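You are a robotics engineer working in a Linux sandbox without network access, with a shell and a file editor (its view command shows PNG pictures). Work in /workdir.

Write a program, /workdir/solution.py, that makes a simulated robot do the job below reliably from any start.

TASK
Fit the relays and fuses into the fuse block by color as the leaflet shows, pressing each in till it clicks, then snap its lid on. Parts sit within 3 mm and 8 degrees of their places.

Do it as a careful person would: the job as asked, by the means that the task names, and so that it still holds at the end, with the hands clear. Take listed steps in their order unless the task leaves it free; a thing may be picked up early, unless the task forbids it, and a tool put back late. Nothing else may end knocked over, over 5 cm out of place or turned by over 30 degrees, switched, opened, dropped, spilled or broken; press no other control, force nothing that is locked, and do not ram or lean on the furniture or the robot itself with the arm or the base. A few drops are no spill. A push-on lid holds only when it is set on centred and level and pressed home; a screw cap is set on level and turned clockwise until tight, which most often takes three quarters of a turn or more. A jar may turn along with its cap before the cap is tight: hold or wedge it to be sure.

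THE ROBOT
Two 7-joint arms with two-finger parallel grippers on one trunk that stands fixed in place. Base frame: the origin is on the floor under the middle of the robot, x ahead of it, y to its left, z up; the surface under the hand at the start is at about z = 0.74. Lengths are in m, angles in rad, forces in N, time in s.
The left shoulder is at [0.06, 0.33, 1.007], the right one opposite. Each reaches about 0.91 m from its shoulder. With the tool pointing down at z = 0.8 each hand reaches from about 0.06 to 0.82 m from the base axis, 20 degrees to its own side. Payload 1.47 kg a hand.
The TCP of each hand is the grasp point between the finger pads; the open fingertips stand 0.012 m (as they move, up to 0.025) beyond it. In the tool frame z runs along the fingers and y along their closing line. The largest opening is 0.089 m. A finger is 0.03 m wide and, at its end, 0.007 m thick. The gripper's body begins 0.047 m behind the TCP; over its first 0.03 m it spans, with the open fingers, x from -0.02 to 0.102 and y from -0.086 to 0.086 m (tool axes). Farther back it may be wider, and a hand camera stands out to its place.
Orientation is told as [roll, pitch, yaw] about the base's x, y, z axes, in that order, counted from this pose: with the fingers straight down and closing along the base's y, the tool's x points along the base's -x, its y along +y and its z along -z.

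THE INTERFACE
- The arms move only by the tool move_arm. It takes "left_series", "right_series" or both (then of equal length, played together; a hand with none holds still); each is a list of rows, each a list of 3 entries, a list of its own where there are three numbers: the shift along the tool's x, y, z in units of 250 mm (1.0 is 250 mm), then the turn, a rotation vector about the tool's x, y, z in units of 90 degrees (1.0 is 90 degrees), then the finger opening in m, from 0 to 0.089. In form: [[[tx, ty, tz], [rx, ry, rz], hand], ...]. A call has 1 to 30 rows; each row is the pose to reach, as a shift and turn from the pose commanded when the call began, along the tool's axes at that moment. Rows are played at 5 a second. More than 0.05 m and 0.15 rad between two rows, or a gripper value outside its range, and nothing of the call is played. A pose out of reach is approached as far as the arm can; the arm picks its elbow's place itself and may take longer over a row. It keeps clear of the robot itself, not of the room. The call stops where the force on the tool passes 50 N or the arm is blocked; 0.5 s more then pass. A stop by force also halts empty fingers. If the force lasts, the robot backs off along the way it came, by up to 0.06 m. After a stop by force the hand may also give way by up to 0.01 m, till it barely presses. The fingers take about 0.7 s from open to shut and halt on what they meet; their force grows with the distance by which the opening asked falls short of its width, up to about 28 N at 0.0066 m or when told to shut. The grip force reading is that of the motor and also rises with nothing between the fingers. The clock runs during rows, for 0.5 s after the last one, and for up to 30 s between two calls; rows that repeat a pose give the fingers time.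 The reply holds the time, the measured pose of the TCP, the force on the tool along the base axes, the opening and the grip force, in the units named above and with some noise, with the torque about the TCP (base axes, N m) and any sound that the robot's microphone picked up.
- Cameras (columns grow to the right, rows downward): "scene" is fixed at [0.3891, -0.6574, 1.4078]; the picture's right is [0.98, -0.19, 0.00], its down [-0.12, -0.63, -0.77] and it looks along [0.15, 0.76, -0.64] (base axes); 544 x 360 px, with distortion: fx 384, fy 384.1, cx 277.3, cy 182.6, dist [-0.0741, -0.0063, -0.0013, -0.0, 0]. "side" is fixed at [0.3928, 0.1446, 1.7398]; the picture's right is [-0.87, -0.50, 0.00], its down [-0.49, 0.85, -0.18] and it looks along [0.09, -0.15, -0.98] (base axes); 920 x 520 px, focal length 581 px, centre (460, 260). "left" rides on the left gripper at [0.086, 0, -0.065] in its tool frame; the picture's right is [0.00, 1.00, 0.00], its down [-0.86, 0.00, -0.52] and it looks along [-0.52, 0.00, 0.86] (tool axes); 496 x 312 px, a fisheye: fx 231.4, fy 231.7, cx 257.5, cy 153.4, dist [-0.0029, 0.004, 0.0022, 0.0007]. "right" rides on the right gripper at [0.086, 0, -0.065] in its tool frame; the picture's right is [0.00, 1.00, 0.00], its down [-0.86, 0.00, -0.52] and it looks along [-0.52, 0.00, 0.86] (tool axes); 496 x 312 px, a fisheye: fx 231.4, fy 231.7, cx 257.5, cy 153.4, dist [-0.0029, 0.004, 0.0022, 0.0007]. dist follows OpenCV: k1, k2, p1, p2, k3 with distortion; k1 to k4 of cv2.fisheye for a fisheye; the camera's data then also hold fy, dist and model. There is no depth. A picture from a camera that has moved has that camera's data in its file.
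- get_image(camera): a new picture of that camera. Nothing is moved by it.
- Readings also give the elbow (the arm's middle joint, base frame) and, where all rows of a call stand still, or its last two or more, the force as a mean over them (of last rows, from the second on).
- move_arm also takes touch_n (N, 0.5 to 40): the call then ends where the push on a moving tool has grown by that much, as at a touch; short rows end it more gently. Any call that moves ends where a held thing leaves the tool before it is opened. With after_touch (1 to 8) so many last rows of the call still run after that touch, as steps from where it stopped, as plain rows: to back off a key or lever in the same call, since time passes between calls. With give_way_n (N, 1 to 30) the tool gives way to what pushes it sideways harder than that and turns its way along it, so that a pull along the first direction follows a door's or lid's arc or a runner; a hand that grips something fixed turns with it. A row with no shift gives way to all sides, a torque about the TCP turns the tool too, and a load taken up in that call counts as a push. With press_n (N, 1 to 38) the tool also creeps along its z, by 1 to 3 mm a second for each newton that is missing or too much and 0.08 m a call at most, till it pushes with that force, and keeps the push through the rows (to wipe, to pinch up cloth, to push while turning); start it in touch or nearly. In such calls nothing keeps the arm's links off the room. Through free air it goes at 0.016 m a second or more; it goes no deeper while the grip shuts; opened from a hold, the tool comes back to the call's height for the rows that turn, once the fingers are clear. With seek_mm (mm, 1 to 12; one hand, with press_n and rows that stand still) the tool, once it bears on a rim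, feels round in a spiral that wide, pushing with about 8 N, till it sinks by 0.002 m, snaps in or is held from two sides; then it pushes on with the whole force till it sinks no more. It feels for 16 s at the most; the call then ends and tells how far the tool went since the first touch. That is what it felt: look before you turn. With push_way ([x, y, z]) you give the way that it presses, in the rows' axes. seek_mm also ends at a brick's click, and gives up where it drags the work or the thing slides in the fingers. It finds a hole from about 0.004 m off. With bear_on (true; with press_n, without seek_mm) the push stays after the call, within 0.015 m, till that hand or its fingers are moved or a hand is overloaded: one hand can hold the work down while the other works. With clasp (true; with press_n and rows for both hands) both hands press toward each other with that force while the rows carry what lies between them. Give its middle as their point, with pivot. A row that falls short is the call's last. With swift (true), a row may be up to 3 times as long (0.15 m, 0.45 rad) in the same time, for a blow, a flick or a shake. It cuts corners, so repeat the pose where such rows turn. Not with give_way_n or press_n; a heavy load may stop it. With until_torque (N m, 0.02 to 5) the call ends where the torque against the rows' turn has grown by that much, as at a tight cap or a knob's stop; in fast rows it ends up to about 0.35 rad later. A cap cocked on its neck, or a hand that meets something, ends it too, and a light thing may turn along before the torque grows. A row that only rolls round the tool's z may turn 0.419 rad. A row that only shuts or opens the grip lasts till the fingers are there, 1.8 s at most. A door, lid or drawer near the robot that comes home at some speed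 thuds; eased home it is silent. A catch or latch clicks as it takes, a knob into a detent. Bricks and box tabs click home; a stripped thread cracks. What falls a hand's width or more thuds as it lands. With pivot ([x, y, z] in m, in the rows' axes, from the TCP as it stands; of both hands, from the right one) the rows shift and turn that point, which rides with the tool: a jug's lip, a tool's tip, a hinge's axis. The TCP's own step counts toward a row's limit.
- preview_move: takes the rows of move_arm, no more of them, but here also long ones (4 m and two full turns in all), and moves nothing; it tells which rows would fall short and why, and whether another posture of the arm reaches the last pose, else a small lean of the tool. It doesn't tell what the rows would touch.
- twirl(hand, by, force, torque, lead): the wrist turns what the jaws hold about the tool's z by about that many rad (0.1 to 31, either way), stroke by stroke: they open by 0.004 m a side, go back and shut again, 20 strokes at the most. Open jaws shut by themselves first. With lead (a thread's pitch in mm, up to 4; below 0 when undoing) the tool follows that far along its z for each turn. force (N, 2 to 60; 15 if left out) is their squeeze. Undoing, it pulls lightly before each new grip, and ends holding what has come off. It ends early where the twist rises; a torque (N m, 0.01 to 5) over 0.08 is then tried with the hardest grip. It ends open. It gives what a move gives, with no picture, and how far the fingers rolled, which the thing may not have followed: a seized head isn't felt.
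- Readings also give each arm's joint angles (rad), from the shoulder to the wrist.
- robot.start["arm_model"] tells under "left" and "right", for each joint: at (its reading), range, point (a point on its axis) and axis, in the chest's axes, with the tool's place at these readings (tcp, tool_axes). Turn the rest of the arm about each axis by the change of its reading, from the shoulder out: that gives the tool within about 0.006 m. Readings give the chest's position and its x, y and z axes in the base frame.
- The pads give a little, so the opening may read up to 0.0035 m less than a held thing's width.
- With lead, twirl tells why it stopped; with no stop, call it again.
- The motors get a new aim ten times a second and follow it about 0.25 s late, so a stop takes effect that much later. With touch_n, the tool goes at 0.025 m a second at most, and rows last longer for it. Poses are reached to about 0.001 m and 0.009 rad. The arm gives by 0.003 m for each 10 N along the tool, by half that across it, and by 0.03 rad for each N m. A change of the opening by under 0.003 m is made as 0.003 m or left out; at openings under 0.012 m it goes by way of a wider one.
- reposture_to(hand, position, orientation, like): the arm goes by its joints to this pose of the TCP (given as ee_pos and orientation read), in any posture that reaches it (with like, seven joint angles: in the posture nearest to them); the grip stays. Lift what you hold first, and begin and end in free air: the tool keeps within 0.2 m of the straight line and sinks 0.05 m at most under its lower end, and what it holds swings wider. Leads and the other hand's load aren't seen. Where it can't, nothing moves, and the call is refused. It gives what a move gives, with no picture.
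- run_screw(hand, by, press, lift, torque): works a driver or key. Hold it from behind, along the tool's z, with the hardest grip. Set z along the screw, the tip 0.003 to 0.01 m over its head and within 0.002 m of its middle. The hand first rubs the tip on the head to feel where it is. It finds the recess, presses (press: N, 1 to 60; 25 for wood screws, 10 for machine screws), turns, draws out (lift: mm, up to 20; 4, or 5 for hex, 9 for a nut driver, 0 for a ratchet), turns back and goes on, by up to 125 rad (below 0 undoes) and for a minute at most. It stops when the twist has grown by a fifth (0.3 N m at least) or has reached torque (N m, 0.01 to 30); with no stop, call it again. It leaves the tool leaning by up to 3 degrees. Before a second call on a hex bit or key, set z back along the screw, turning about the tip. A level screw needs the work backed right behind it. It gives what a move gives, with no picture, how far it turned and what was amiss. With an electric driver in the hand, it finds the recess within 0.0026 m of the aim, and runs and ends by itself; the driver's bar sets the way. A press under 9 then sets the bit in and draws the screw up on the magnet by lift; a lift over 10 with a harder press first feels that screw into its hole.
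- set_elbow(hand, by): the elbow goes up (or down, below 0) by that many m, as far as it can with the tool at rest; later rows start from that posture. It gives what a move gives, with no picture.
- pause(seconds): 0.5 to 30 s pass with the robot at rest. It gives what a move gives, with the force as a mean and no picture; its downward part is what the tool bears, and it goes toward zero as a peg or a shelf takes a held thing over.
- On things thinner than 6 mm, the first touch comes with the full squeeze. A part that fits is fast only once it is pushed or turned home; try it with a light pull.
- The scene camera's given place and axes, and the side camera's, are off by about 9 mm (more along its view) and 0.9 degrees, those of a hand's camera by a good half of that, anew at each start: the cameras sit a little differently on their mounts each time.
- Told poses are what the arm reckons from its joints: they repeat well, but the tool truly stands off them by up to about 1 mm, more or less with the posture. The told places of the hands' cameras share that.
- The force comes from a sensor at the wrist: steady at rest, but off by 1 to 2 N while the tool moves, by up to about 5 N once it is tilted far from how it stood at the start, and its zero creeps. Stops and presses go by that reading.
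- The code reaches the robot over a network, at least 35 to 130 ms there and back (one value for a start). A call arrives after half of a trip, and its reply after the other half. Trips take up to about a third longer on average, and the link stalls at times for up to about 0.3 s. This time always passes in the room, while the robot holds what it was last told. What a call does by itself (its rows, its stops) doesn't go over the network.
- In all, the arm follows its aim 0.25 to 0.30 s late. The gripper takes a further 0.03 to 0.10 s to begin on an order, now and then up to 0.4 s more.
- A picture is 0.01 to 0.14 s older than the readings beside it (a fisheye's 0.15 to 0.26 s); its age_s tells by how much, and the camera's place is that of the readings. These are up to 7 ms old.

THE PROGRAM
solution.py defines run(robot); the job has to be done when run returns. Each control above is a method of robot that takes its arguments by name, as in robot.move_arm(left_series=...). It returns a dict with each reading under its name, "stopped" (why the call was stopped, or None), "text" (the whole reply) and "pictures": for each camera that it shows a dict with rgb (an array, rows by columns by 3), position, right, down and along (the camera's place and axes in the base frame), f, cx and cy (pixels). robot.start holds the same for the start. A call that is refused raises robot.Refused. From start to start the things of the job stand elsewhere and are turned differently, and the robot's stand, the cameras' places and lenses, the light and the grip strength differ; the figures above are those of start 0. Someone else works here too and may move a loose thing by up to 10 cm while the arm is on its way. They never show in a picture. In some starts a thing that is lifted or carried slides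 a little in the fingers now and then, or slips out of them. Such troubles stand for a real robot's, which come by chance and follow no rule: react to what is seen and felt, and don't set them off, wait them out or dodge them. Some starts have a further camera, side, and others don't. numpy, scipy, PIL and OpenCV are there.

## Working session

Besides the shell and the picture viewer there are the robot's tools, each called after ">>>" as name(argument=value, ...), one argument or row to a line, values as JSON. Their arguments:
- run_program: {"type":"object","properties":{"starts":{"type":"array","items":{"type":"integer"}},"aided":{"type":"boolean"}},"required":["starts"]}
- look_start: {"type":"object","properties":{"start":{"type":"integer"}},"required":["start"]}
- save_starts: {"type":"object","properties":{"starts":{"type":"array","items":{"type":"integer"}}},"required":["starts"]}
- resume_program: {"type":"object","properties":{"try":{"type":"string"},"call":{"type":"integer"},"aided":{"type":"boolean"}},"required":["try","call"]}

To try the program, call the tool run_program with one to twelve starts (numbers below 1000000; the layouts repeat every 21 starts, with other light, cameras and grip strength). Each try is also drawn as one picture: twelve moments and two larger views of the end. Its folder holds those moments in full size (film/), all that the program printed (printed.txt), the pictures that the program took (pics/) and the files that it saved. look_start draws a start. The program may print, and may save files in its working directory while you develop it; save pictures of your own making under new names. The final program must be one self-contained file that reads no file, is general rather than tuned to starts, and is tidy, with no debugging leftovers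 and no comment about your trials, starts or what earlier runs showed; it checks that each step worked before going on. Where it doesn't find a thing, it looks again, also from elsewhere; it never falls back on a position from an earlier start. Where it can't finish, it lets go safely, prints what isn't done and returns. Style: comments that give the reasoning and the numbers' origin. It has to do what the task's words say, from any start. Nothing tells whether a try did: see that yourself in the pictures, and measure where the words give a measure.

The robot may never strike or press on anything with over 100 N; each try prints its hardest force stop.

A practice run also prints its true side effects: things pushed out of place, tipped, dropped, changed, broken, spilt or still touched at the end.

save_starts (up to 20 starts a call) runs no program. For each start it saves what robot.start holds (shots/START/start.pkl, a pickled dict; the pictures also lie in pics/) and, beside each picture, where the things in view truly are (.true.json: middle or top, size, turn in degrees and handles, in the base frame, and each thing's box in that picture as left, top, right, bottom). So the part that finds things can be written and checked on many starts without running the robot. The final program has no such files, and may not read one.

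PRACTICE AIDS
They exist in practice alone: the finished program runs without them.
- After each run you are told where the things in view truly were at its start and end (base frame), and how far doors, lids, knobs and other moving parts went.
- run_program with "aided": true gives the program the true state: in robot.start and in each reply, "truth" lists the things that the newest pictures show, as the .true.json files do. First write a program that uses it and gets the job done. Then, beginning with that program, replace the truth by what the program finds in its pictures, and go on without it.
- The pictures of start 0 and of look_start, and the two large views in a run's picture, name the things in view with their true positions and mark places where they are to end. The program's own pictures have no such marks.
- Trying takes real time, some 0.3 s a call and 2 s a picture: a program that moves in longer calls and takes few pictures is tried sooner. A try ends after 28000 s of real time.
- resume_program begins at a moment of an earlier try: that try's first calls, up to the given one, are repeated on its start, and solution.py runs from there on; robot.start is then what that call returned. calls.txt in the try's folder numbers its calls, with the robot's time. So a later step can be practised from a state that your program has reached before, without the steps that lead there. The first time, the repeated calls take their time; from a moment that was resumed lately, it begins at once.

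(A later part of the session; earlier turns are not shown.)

View /workdir/view/a.png

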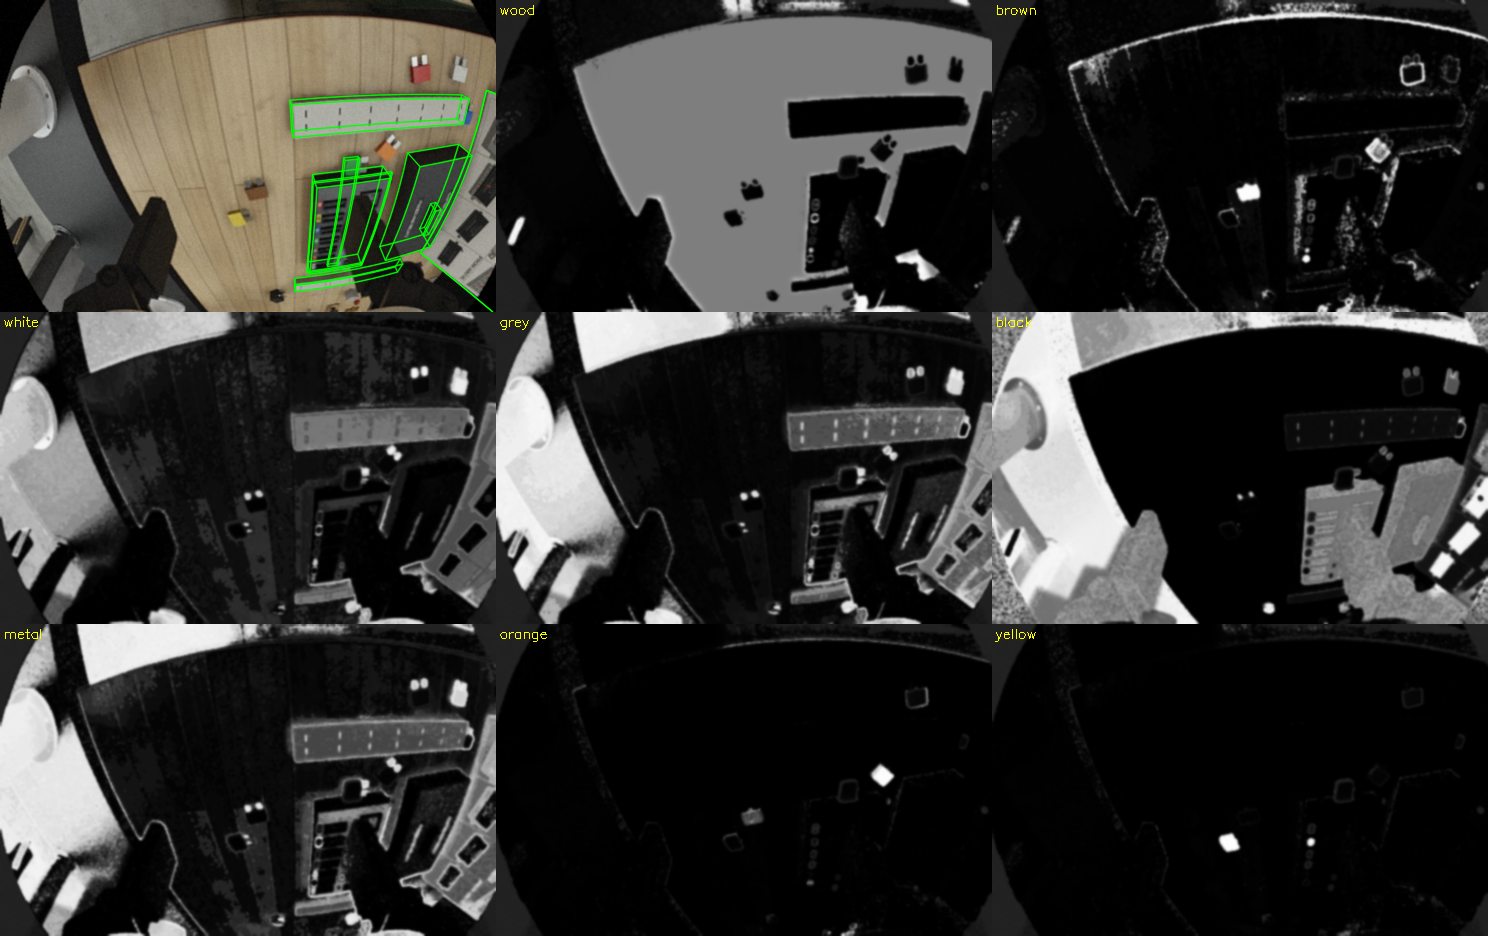

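```bash
cd /workdir && ls -la src dev runs | head -100 && wc -l src/*.py dev/*.py
```

```text
dev:
total 1620
drwxr-xr-x 2 agent agent    4096 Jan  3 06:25 .
drwxr-xr-x 9 agent agent    4096 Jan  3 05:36 ..
-rw-r--r-- 1 agent agent    2981 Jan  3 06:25 ba.py
-rw-r--r-- 1 agent agent    3122 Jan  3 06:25 base.py
-rwxr-xr-x 1 agent agent     213 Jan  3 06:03 build.sh
-rw-r--r-- 1 agent agent    1226 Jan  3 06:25 cam.py
-rw-r--r-- 1 agent agent    1442 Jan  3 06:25 collect.py
-rw-r--r-- 1 agent agent 1587860 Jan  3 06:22 colours.pkl
-rw-r--r-- 1 agent agent    3093 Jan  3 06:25 data.py
-rw-r--r-- 1 agent agent    1543 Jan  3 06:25 exp.py
-rw-r--r-- 1 agent agent     293 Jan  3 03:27 he0.pkl
-rw-r--r-- 1 agent agent    1417 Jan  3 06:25 lib.py
-rw-r--r-- 1 agent agent    1032 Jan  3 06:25 logwrap.py
-rw-r--r-- 1 agent agent    1061 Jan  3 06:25 meas.py
-rw-r--r-- 1 agent agent    1523 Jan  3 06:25 meas2.py
-rw-r--r-- 1 agent agent     703 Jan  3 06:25 meas3.py
-rw-r--r-- 1 agent agent     815 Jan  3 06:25 montage.py
-rw-r--r-- 1 agent agent     795 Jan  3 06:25 t1.py

runs:
total 116
drwxr-xr-x 29 agent agent 4096 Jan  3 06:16 .
drwxr-xr-x  9 agent agent 4096 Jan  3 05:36 ..
drwxr-xr-x  4 agent agent 4096 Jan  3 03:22 003_start0
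drwxr-xr-x  4 agent agent 4096 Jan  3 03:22 004_start0
drwxr-xr-x  4 agent agent 4096 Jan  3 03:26 005_start0
drwxr-xr-x  4 agent agent 4096 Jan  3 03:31 006_start0
drwxr-xr-x  4 agent agent 4096 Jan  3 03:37 007_start0
drwxr-xr-x  4 agent agent 4096 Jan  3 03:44 008_start0
drwxr-xr-x  4 agent agent 4096 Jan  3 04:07 009_start0
drwxr-xr-x  4 agent agent 4096 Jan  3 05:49 010_start0
drwxr-xr-x  4 agent agent 4096 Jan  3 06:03 011_start14
drwxr-xr-x  4 agent agent 4096 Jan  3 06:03 011_start7
drwxr-xr-x  4 agent agent 4096 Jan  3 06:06 012_start7
drwxr-xr-x  4 agent agent 4096 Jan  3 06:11 013_start0
drwxr-xr-x  4 agent agent 4096 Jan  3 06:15 014_start1
drwxr-xr-x  4 agent agent 4096 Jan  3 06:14 014_start14
drwxr-xr-x  4 agent agent 4096 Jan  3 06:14 014_start7
drwxr-xr-x  4 agent agent 4096 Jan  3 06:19 015_start13
drwxr-xr-x  4 agent agent 4096 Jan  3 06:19 015_start16
drwxr-xr-x  4 agent agent 4096 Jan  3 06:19 015_start17
drwxr-xr-x  4 agent agent 4096 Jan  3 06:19 015_start18
drwxr-xr-x  4 agent agent 4096 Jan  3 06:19 015_start19
drwxr-xr-x  4 agent agent 4096 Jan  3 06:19 015_start2
drwxr-xr-x  4 agent agent 4096 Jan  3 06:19 015_start20
drwxr-xr-x  4 agent agent 4096 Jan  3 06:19 015_start4
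drwxr-xr-x  4 agent agent 4096 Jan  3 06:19 015_start5
drwxr-xr-x  4 agent agent 4096 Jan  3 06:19 015_start6
drwxr-xr-x  4 agent agent 4096 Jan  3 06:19 015_start8
drwxr-xr-x  4 agent agent 4096 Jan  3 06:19 015_start9

src:
total 60
drwxr-xr-x 2 agent agent  4096 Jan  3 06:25 .
drwxr-xr-x 9 agent agent  4096 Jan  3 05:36 ..
-rw-r--r-- 1 agent agent  4076 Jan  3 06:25 a_geometry.py
-rw-r--r-- 1 agent agent  3881 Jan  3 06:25 b_things.py
-rw-r--r-- 1 agent agent  8636 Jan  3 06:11 c_arms.py
-rw-r--r-- 1 agent agent  3388 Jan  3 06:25 d_cameras.py
-rw-r--r-- 1 agent agent  7316 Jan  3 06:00 e_block.py
-rw-r--r-- 1 agent agent 10283 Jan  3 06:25 f_fitting.py
-rw-r--r-- 1 agent agent  6466 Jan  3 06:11 h_scene.py
  130 src/a_geometry.py
   77 src/b_things.py
  186 src/c_arms.py
   84 src/d_cameras.py
  136 src/e_block.py
  181 src/f_fitting.py
  129 src/h_scene.py
   49 dev/ba.py
   57 dev/base.py
   26 dev/cam.py
   31 dev/collect.py
   54 dev/data.py
   27 dev/exp.py
   22 dev/lib.py
   31 dev/logwrap.py
   17 dev/meas.py
   22 dev/meas2.py
   10 dev/meas3.py
   16 dev/montage.py
   13 dev/t1.py
 1298 total
```

```bash
cd /workdir && cat src/a_geometry.py src/b_things.py
```

```text
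import functools
import itertools
import re

import cv2
import numpy as np
from scipy.ndimage import gaussian_filter
from scipy.optimize import least_squares
from scipy.spatial.transform import Rotation

MM = 1e-3
HANDS = ("left", "right")
SIDE = {"left": 1.0, "right": -1.0}
OTHER = {"left": "right", "right": "left"}
EX, EY, EZ = np.eye(3)


# ---------------------------------------------------------------- geometry
# A pose is a 4 x 4 matrix; most helpers also take stacks of them.

def pose(p=(0, 0, 0), R=None):
    p = np.asarray(p, float)
    R = np.eye(3) if R is None else np.asarray(R, float)
    T = np.zeros(np.broadcast_shapes(p.shape[:-1], R.shape[:-2]) + (4, 4))
    T[..., :3, :3], T[..., :3, 3], T[..., 3, 3] = R, p, 1
    return T


def turn(vector):
    return Rotation.from_rotvec(vector).as_matrix()


def yawed(angle):
    return turn(np.multiply.outer(angle, EZ))


def unit(v):
    return v / np.maximum(np.linalg.norm(v, axis=-1, keepdims=True), 1e-12)


def inv(T):
    return np.linalg.inv(T)


def apply(T, points):
    return points @ np.swapaxes(T[..., :3, :3], -1, -2) + T[..., None, :3, 3]


def moved(T, shift):
    """T shifted along the base's axes."""
    return pose(shift) @ T


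def stepped(T, step):
    """T shifted and turned along its own axes by six numbers."""
    step = np.asarray(step, float)
    return T @ pose(step[..., :3], turn(step[..., 3:]))


def apart(A, B):
    """Distance and angle between two poses."""
    return (np.linalg.norm(A[:3, 3] - B[:3, 3]),
            Rotation.from_matrix(A[:3, :3].T @ B[:3, :3]).magnitude())


def heading(v):
    return np.arctan2(v[1], v[0])


def wrapped(angle):
    return (angle + np.pi) % (2 * np.pi) - np.pi


def box(x, y, z):
    """A box (pose, half sizes) from its ranges in mm."""
    span = np.sort(np.array([x, y, z], float), 1) * MM
    return pose(span.mean(1)), (span[:, 1] - span[:, 0]) / 2


def placed(T, boxes):
    return [(T @ B, half) for B, half in boxes]


def grown(boxes, by):
    return [(B, half + by) for B, half in boxes]


CORNERS = np.array(list(itertools.product((-1, 1), repeat=3)), float)


def corners(b):
    return apply(b[0], CORNERS * b[1])


def gaps(A, B):
    """Clearance between each box of A and each of B (below 0: they overlap).

    It is the widest gap along the 15 separating axes, which never overstates the distance.
    The poses of A may be stacks.
    """
    Ta, Tb = np.stack([T for T, _ in A], -3)[..., :, None, :, :], np.stack([T for T, _ in B])
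    ha, hb = np.stack([h for _, h in A])[:, None], np.stack([h for _, h in B])
    back = np.swapaxes(Ta[..., :3, :3], -1, -2)
    R = back @ Tb[:, :3, :3]
    t = (back @ (Tb[:, :3, 3] - Ta[..., :3, 3])[..., None])[..., 0]
    S = np.abs(R)
    best = np.maximum((np.abs(t) - ha - (S * hb[:, None]).sum(-1)).max(-1),
                      (np.abs((t[..., None] * R).sum(-2)) - hb - (S * ha[..., None]).sum(-2)).max(-1))
    for i, j in itertools.product(range(3), repeat=2):
        k, l, m, n = (i + 1) % 3, (i + 2) % 3, (j + 1) % 3, (j + 2) % 3
        gap = (np.abs(t[..., l] * R[..., k, j] - t[..., k] * R[..., l, j])
               - ha[..., k] * S[..., l, j] - ha[..., l] * S[..., k, j]
               - hb[..., m] * S[..., i, n] - hb[..., n] * S[..., i, m])
        length = np.sqrt(np.maximum(1 - R[..., i, j] ** 2, 0))
        best = np.maximum(best, np.where(length > 0.01, gap / np.maximum(length, 0.01), -1))
    return best


def first_hit(origin, rays, boxes):
    """For each ray: how many of its lengths away it first meets a box, and which (-1: none)."""
    reach, which = np.full(rays.shape[:-1], np.inf), np.full(rays.shape[:-1], -1)
    for k, (T, half) in enumerate(boxes):
        o, d = (origin - T[:3, 3]) @ T[:3, :3], rays @ T[:3, :3]
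        d = np.where(np.abs(d) < 1e-9, 1e-9, d)
        mid, span = -o / d, half / np.abs(d)
        near, far = (mid - span).max(-1), (mid + span).min(-1)
        hit = (near < far) & (near > 0) & (near < reach)
        reach, which = np.where(hit, near, reach), np.where(hit, k, which)
    return reach, which



# ---------------------------------------------------------------- the things
# Sizes are in mm and were measured on the kit. Where things stand is always looked up.

class Shape:
    """A fuse or relay. Its frame: x across the width, y through the thickness, z from the
    blades to the head, with the origin where the blades leave the body."""

    def __init__(self, width, thickness, length, blade_x, blade_y, blade_width):
        self.size = np.array([width, thickness, length]) * MM
        self.body = box((-width / 2, width / 2), (-thickness / 2, thickness / 2), (0, length))
        self.blades = [box((x - blade_width / 2, x + blade_width / 2), (y - 0.5, y + 0.5), (-12, 0))
                       for x in (-blade_x, blade_x) for y in sorted({-blade_y, blade_y})]
        self.boxes = [self.body] + self.blades
        self.hull = box((-width / 2, width / 2), (-thickness / 2, thickness / 2), (-12, length))


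BLADE = 12 * MM
FUSE = Shape(29, 9, 22, 8.3, 0, 8)
BIG_RELAY = Shape(28, 28, 25, 6.2, 5.6, 6.3)
SMALL_RELAY = Shape(23, 16, 25, 5, 4, 4.8)

# Each part's shape, and its red, green and blue under a light in which the table's wood reads WOOD.
WOOD = np.array([170.0, 152.0, 125.0])
KINDS = {
    "black": (BIG_RELAY, (36, 36, 38)), "grey": (BIG_RELAY, (146, 148, 151)),
    "teal": (SMALL_RELAY, (60, 148, 155)), "purple": (SMALL_RELAY, (116, 80, 160)),
    "red": (FUSE, (178, 56, 52)), "yellow": (FUSE, (195, 176, 70)), "blue": (FUSE, (56, 108, 186)),
    "green": (FUSE, (62, 148, 82)), "brown": (FUSE, (118, 82, 54)), "orange": (FUSE, (205, 130, 60)),
    "white": (FUSE, (211, 212, 213)),
}

# The leaflet's steps 2 to 5: colour and socket (x, y) in the block's frame. That frame lies in
# the middle of the top face, with x from the fuse row to the relay row.
STEPS = (
    (("grey", 25, 36), ("black", 25, 82), ("black", 25, -10)),
    (("teal", 25, -88), ("purple", 25, -52)),
    (("green", -29, 0), ("blue", -29, 28), ("yellow", -29, 56), ("red", -29, 84)),
    (("white", -29, -84), ("orange", -29, -56), ("brown", -29, -28)),
)
SOCKETS = [socket for step in STEPS for socket in step]

BLOCK_HEIGHT = 30 * MM
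COLLAR_HEIGHT, COLLAR_PLAY, COLLAR_WALL = 5.0, 0.5, 2.0
BLOCK_BODY = box((-55, 55), (-115, 115), (-30, 0))
BLOCK_BOXES = [BLOCK_BODY,
               box((-59, 59), (-119, 119), (-9, -6)),         # the ledge that takes the lid
               box((-11, 11), (-137, 137), (-30, -24)),       # bolted tabs
               box((55, 77), (83, 110), (-30, -13)),          # cables
               box((-47, 42), (-99, 99), (0, COLLAR_HEIGHT))]  # all collars
STRIP_BOX = box((-135, 135), (-20, 20), (0, 17))
# The leaflet's frame lies in its face, at the middle of its foot; it leans back by 28 degrees.
LEAFLET_LEAN, LEAFLET_FACE = turn(0.49 * EY), box((0, 1), (-210, 210), (0, 300))
LID_BODY, LID_HANDLE = box((-58, 58), (-118, 118), (0, 37)), box((-6, 6), (-32.5, 32.5), (37, 55))
LID_BOXES = [LID_BODY, LID_HANDLE]


def fingertip(gap):
    """How far the tips stand beyond the TCP: they swing on links as the jaws close."""
    return np.interp(gap / MM, (0, 15, 29, 45, 60, 89), (25, 25.5, 25, 23.7, 21.2, 12.3)) * MM


def finger_boxes(gap):
    g, t = gap / MM / 2, fingertip(gap) / MM
    return [box((-x, x), (s * g, s * (g + y)), (t - back, t - front))
            for s in (-1, 1)
            for x, y, front, back in ((15, 6.5, 0, 40), (11, 13.5, 10, 45), (18, 18, 40, 55))]


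def hand_boxes(gap):
    """The gripper in its tool frame: fingers, links, body, wrist, side box and camera."""
    links = np.interp(gap / MM, (0, 40, 89), (55, 74, 88))
    return finger_boxes(gap) + [
        box((-12, 12), (-links, links), (-90, fingertip(gap) / MM - 54)),
        box((-38, 38), (-56, 56), (-130, -47)), box((-50, 50), (-50, 50), (-290, -130)),
        box((-58, -30), (-20, 20), (-123, -83)), box((30, 115), (-16, 16), (-125, -62))]
```

```bash
cd /workdir && cat src/c_arms.py src/d_cameras.py
```

```text
# ---------------------------------------------------------------- the arms

class Trouble(Exception):
    """A step did not work out; whoever called it looks again and tries anew."""


DOWN = np.diag([-1.0, 1.0, -1.0])       # the tool's axes at orientation 0
SHOULDER = {hand: np.array([0.06, 0.33 * SIDE[hand], 1.007]) for hand in HANDS}
OPEN = 0.089


def pointing(yaw, lean=(0, 0, 0)):
    """Tool axes: fingers down, turned by yaw, then leant by a rotation vector."""
    return turn(lean) @ yawed(yaw) @ DOWN


def stretch(hand, T):
    """Distance from shoulder to wrist. By the arm model the wrist lies 0.247 m behind the TCP
    and 0.076 m off the tool's axis, and the stretched arm spans 0.649 m."""
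    axis = T[..., :3, 2]
    to_shoulder = SHOULDER[hand] - (T[..., :3, 3] - 0.247 * axis)
    along = (to_shoulder * axis).sum(-1)
    across = np.linalg.norm(to_shoulder - along[..., None] * axis, axis=-1)
    return np.hypot(along, across - 0.076)


def in_reach(hand, T, margin=0.012):
    """Neither stretched out nor folded against the trunk."""
    span = stretch(hand, T)
    return (span < 0.649 - margin) & (span > 0.125) & (T[..., 0, 3] > 0.2)


def posture(hand, T, near=np.radians(165)):
    """A pose as seven numbers: place, lean, and roll counted from 'camera towards the shoulder'.

    The last joint reads about 170 degrees less than this roll, so that rolls from -15 to 345
    degrees can be had; going from one to another within them never meets the joint's stop.
    """
    axis = np.cross(-EZ, T[..., :3, 2])
    lean = unit(axis) * np.arccos(np.clip(-T[..., 2, 2], -1, 1))[..., None]
    upright = turn(-lean) @ T[..., :3, :3] @ DOWN
    out = T[..., :3, 3] - 0.247 * T[..., :3, 2] - SHOULDER[hand]
    roll = SIDE[hand] * (np.arctan2(upright[..., 1, 0], upright[..., 0, 0])
                         - np.arctan2(out[..., 1], out[..., 0]))
    return np.concatenate([T[..., :3, 3], lean, (near + wrapped(roll - near))[..., None]], -1)


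def from_posture(hand, q):
    out = q[..., :3] + 0.247 * turn(q[..., 3:6])[..., 2] - SHOULDER[hand]
    return pose(q[..., :3], pointing(SIDE[hand] * q[..., 6] + np.arctan2(out[..., 1], out[..., 0]),
                                     q[..., 3:6]))


def eased(hand, postures, step, angle):
    """Poses along a line of postures, at most step and angle apart, starting and ending gently."""
    dense = np.vstack([np.linspace(a, b, 20) for a, b in zip(postures, postures[1:])])
    T = from_posture(hand, dense)
    between = inv(T[:-1]) @ T[1:]
    marks = np.r_[0, np.cumsum(1e-9 + np.maximum(np.linalg.norm(between[:, :3, 3], axis=1) / step,
                                                 Rotation.from_matrix(between[:, :3, :3]).magnitude() / angle))]
    n = int(np.ceil(marks[-1])) + 2
    pace = np.cumsum(np.minimum(np.minimum(np.arange(1, n + 1), np.arange(n, 0, -1)) / 3, 1))
    return from_posture(hand, np.stack([np.interp(pace / pace[-1] * marks[-1], marks, q) for q in dense.T], -1))


class Arms:
    """Moves the hands by poses in the base frame and keeps the newest readings."""

    def __init__(self, robot):
        self.robot, self.reading = robot, robot.start
        self.opening = {hand: min(OPEN, robot.start[hand + "_finger_gap"]) for hand in HANDS}
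        self.load = {hand: [] for hand in HANDS}    # boxes of what a hand holds, in its frame
        self.clicks = 0

    def tool(self, hand):
        R = Rotation.from_euler("xyz", self.reading[hand + "_orientation"]).as_matrix()
        return pose(self.reading[hand + "_ee_pos"], R @ DOWN)

    def gap(self, hand):
        return max(0.0, self.reading[hand + "_finger_gap"])

    def force(self, hand):
        return np.array(self.reading[hand + "_wrist_force"])

    def posture(self, hand):
        return posture(hand, self.tool(hand), self.reading[hand + "_joint angles"][6] + np.radians(170))

    def boxes(self, hand):
        return hand_boxes(self.gap(hand)) + self.load[hand]

    def rows(self, hand, poses):
        """Rows for move_arm; the rotation vectors run on past half a turn without a jump."""
        rows, before = [], np.zeros(3)
        for T in inv(self.tool(hand)) @ np.array(poses):
            w = Rotation.from_matrix(T[:3, :3]).as_rotvec()
            before = min((w, w - 2 * np.pi * unit(w)), key=lambda v: np.linalg.norm(v - before))
            rows.append([(T[:3, 3] / 0.25).tolist(), (before / (np.pi / 2)).tolist(),
                         float(self.opening[hand])])
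        return rows

    def play(self, hand, poses, **options):
        """Goes through the poses, a row each. Returns why it was stopped, or None."""
        for first in range(0, len(poses), 20):
            rows = self.rows(hand, poses[first:first + 20])
            self.reading = self.robot.move_arm(**{hand + "_series": rows}, **options)
            self.clicks += len(re.findall(r"snap|click", "".join(
                line for line in self.reading["text"].splitlines() if line.startswith("heard"))))
            if self.reading["stopped"]:
                return self.reading["stopped"]
        return None

    def rest(self, hand, rows=2):
        """Stands still; the force is then read as a mean."""
        self.play(hand, [self.tool(hand)] * rows)

    def jaws(self, hand, opening):
        self.opening[hand] = float(np.clip(opening, 0, OPEN))
        self.rest(hand)

    def straight(self, hand, T, step=0.012, **options):
        start = self.posture(hand)
        return self.play(hand, eased(hand, [start, posture(hand, T, start[6])], step, 0.08), **options)

    def settle(self, hand, T):
        """Takes up what is left after a move: the arm stops up to a millimetre off."""
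        for _ in range(3):
            off, twist = apart(self.tool(hand), T)
            if off < 0.4 * MM and twist < 0.005:
                return
            if off > 0.015 or twist > 0.1:
                raise Trouble(f"the {hand} hand fell short")
            self.play(hand, [T, T])

    def route(self, hand, T, obstacles):
        """Poses that lead to T clear of the obstacles and of the other hand, or None.

        The straight way is tried first, then ever higher ones that draw back towards the shoulder.
        """
        obstacles = obstacles + placed(self.tool(OTHER[hand]), self.boxes(OTHER[hand]))
        start, end = self.posture(hand), posture(hand, T)
        for rise, draw in ((0, 0), (0.04, 0), (0.04, 0.05), (0.09, 0.05), (0.09, 0.12), (0.16, 0.2)):
            points = [start, start.copy(), end.copy(), end]
            for q in points[1:3] if rise else ():
                q[:2] += draw * unit(SHOULDER[hand][:2] - q[:2])
                q[2] = max(start[2], end[2]) + rise
            path = eased(hand, points, 0.04, 0.13)
            check = np.array([self.tool(hand), *eased(hand, points, 0.012, 0.08)])
            room = gaps(placed(check, self.boxes(hand)), obstacles).min(1)
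            needed = np.minimum(0.015, np.minimum(room[0], room[-1]) - 1 * MM)
            if (room >= needed).all() and room[-1].min() > 0 and in_reach(hand, path, 0.002).all():
                return path
        return None

    def travel(self, hand, T, obstacles):
        path = self.route(hand, T, obstacles)
        if path is None:
            raise Trouble(f"no clear way for the {hand} hand")
        stopped = self.play(hand, path)
        if stopped:
            raise Trouble(f"the {hand} hand was stopped on its way: {stopped}")
        if self.swivel(hand) > 0.45:
            self.reading = self.robot.set_elbow(hand=hand, by=0.1)

    def swivel(self, hand):
        """The third joint: 0 with the elbow up. Left to itself it drifts till a joint meets its stop."""
        return abs(self.reading[hand + "_joint angles"][2])

    def park(self, hand, obstacles):
        """High, and out at its own side, where the other arm never needs to be."""
        T = pose([0.38, 0.45 * SIDE[hand], 1.0], pointing(np.pi))
        if apart(self.tool(hand), T)[0] > 0.01:
            self.travel(hand, T, obstacles)
        if self.swivel(hand) > 0.7:
            self.reading = self.robot.reposture_to(hand=hand, position=T[:3, 3].tolist(),
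                                                   orientation=[0, 0, np.pi], like=[-0.36, -0.5, 0, 2.4, 0, 1.2, 0])

    def go(self, hand, T, obstacles):
        self.travel(hand, T, obstacles)
        if self.swivel(hand) > 1.3 or apart(self.tool(hand), T)[0] > 0.01:
            self.park(hand, obstacles)
            self.travel(hand, T, obstacles)
        off, twist = apart(self.tool(hand), T)
        if off > 0.01 or twist > 0.08:
            raise Trouble(f"the {hand} hand fell short")


# ---------------------------------------------------------------- the hand cameras

def told_pose(picture):
    return pose(picture["position"], np.stack([picture[k] for k in ("right", "down", "along")], 1))


def blurred(image, sigma):
    return cv2.GaussianBlur(image, (0, 0), sigma)


def lookup(image, pixels):
    """Interpolates an image at any array of pixel positions; outside it gives 0."""
    flat = pixels.reshape(-1, 2).astype(np.float32)
    n = len(flat)
    flat = np.vstack([flat, np.zeros((-n % 1024, 2), np.float32)]).reshape(-1, 1024, 2)
    values = cv2.remap(image, flat, None, cv2.INTER_LINEAR)
    return values.reshape((-1,) + image.shape[2:])[:n].reshape(pixels.shape[:-1] + image.shape[2:])


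class Eye:
    """A hand's fisheye camera: its lens, its told mount and the error found in that mount."""

    def __init__(self, picture, tool):
        self.focal = np.array([picture["f"], picture["fy"]])
        self.centre = np.array([picture["cx"], picture["cy"]])
        self.dist = np.r_[picture["dist"][::-1], 1]
        self.told_mount = inv(tool) @ told_pose(picture)
        self.error, self.wood = np.zeros(6), WOOD
        rows, columns = picture["rgb"].shape[:2]
        offset = np.stack(np.meshgrid(np.arange(columns), np.arange(rows)), -1) - self.centre
        angles = np.linspace(0, 1.5, 300)
        angle = np.interp(np.linalg.norm(offset / self.focal, axis=-1), angles * self.bent(angles), angles)
        self.rays = np.dstack([unit(offset / self.focal) * np.sin(angle)[..., None], np.cos(angle)])
        # The lens lights a circle about as wide as the picture.
        self.lit = np.linalg.norm(offset, axis=-1) < 0.485 * columns

    @property
    def mount(self):
        return stepped(self.told_mount, self.error)

    def bent(self, angle):
        return np.polyval(self.dist, angle * angle)

    def project(self, points):
        off_axis = np.hypot(points[..., 0], points[..., 1]) + 1e-9
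        angle = np.arctan2(off_axis, points[..., 2])
        return points[..., :2] * (angle * self.bent(angle) / off_axis)[..., None] * self.focal + self.centre


class View:
    """A picture, with where it was taken from."""

    def __init__(self, eye, picture, gap):
        self.eye, self.gap, self.told = eye, gap, told_pose(picture)
        self.rgb = picture["rgb"].astype(np.float32)

    @property
    def pose(self):
        return stepped(self.told, self.eye.error)

    @property
    def tool(self):
        return self.told @ inv(self.eye.told_mount)

    def free(self):
        """The pixels that the lens lights and the fingers don't hide."""
        mount = self.eye.mount
        fingers = first_hit(mount[:3, 3], self.eye.rays[::2, ::2] @ mount[:3, :3].T,
                            grown(hand_boxes(self.gap)[:7], 2 * MM))[1] >= 0
        return self.eye.lit & ~self.full_size(fingers)

    def full_size(self, half):
        return half.repeat(2, 0).repeat(2, 1)[:self.rgb.shape[0], :self.rgb.shape[1]]

    def project(self, points):
        T = self.pose
        return self.eye.project((points - T[:3, 3]) @ T[:3, :3])

    def rectified(self, image, T, xs, ys):
        """The image laid on the plane z = 0 of T, with rows along xs and columns along ys."""
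        grid = np.stack(np.meshgrid(xs, ys, 0.0, indexing="ij"), -1)[:, :, 0]
        return lookup(image.astype(np.float32), self.project(apply(T, grid)))
```

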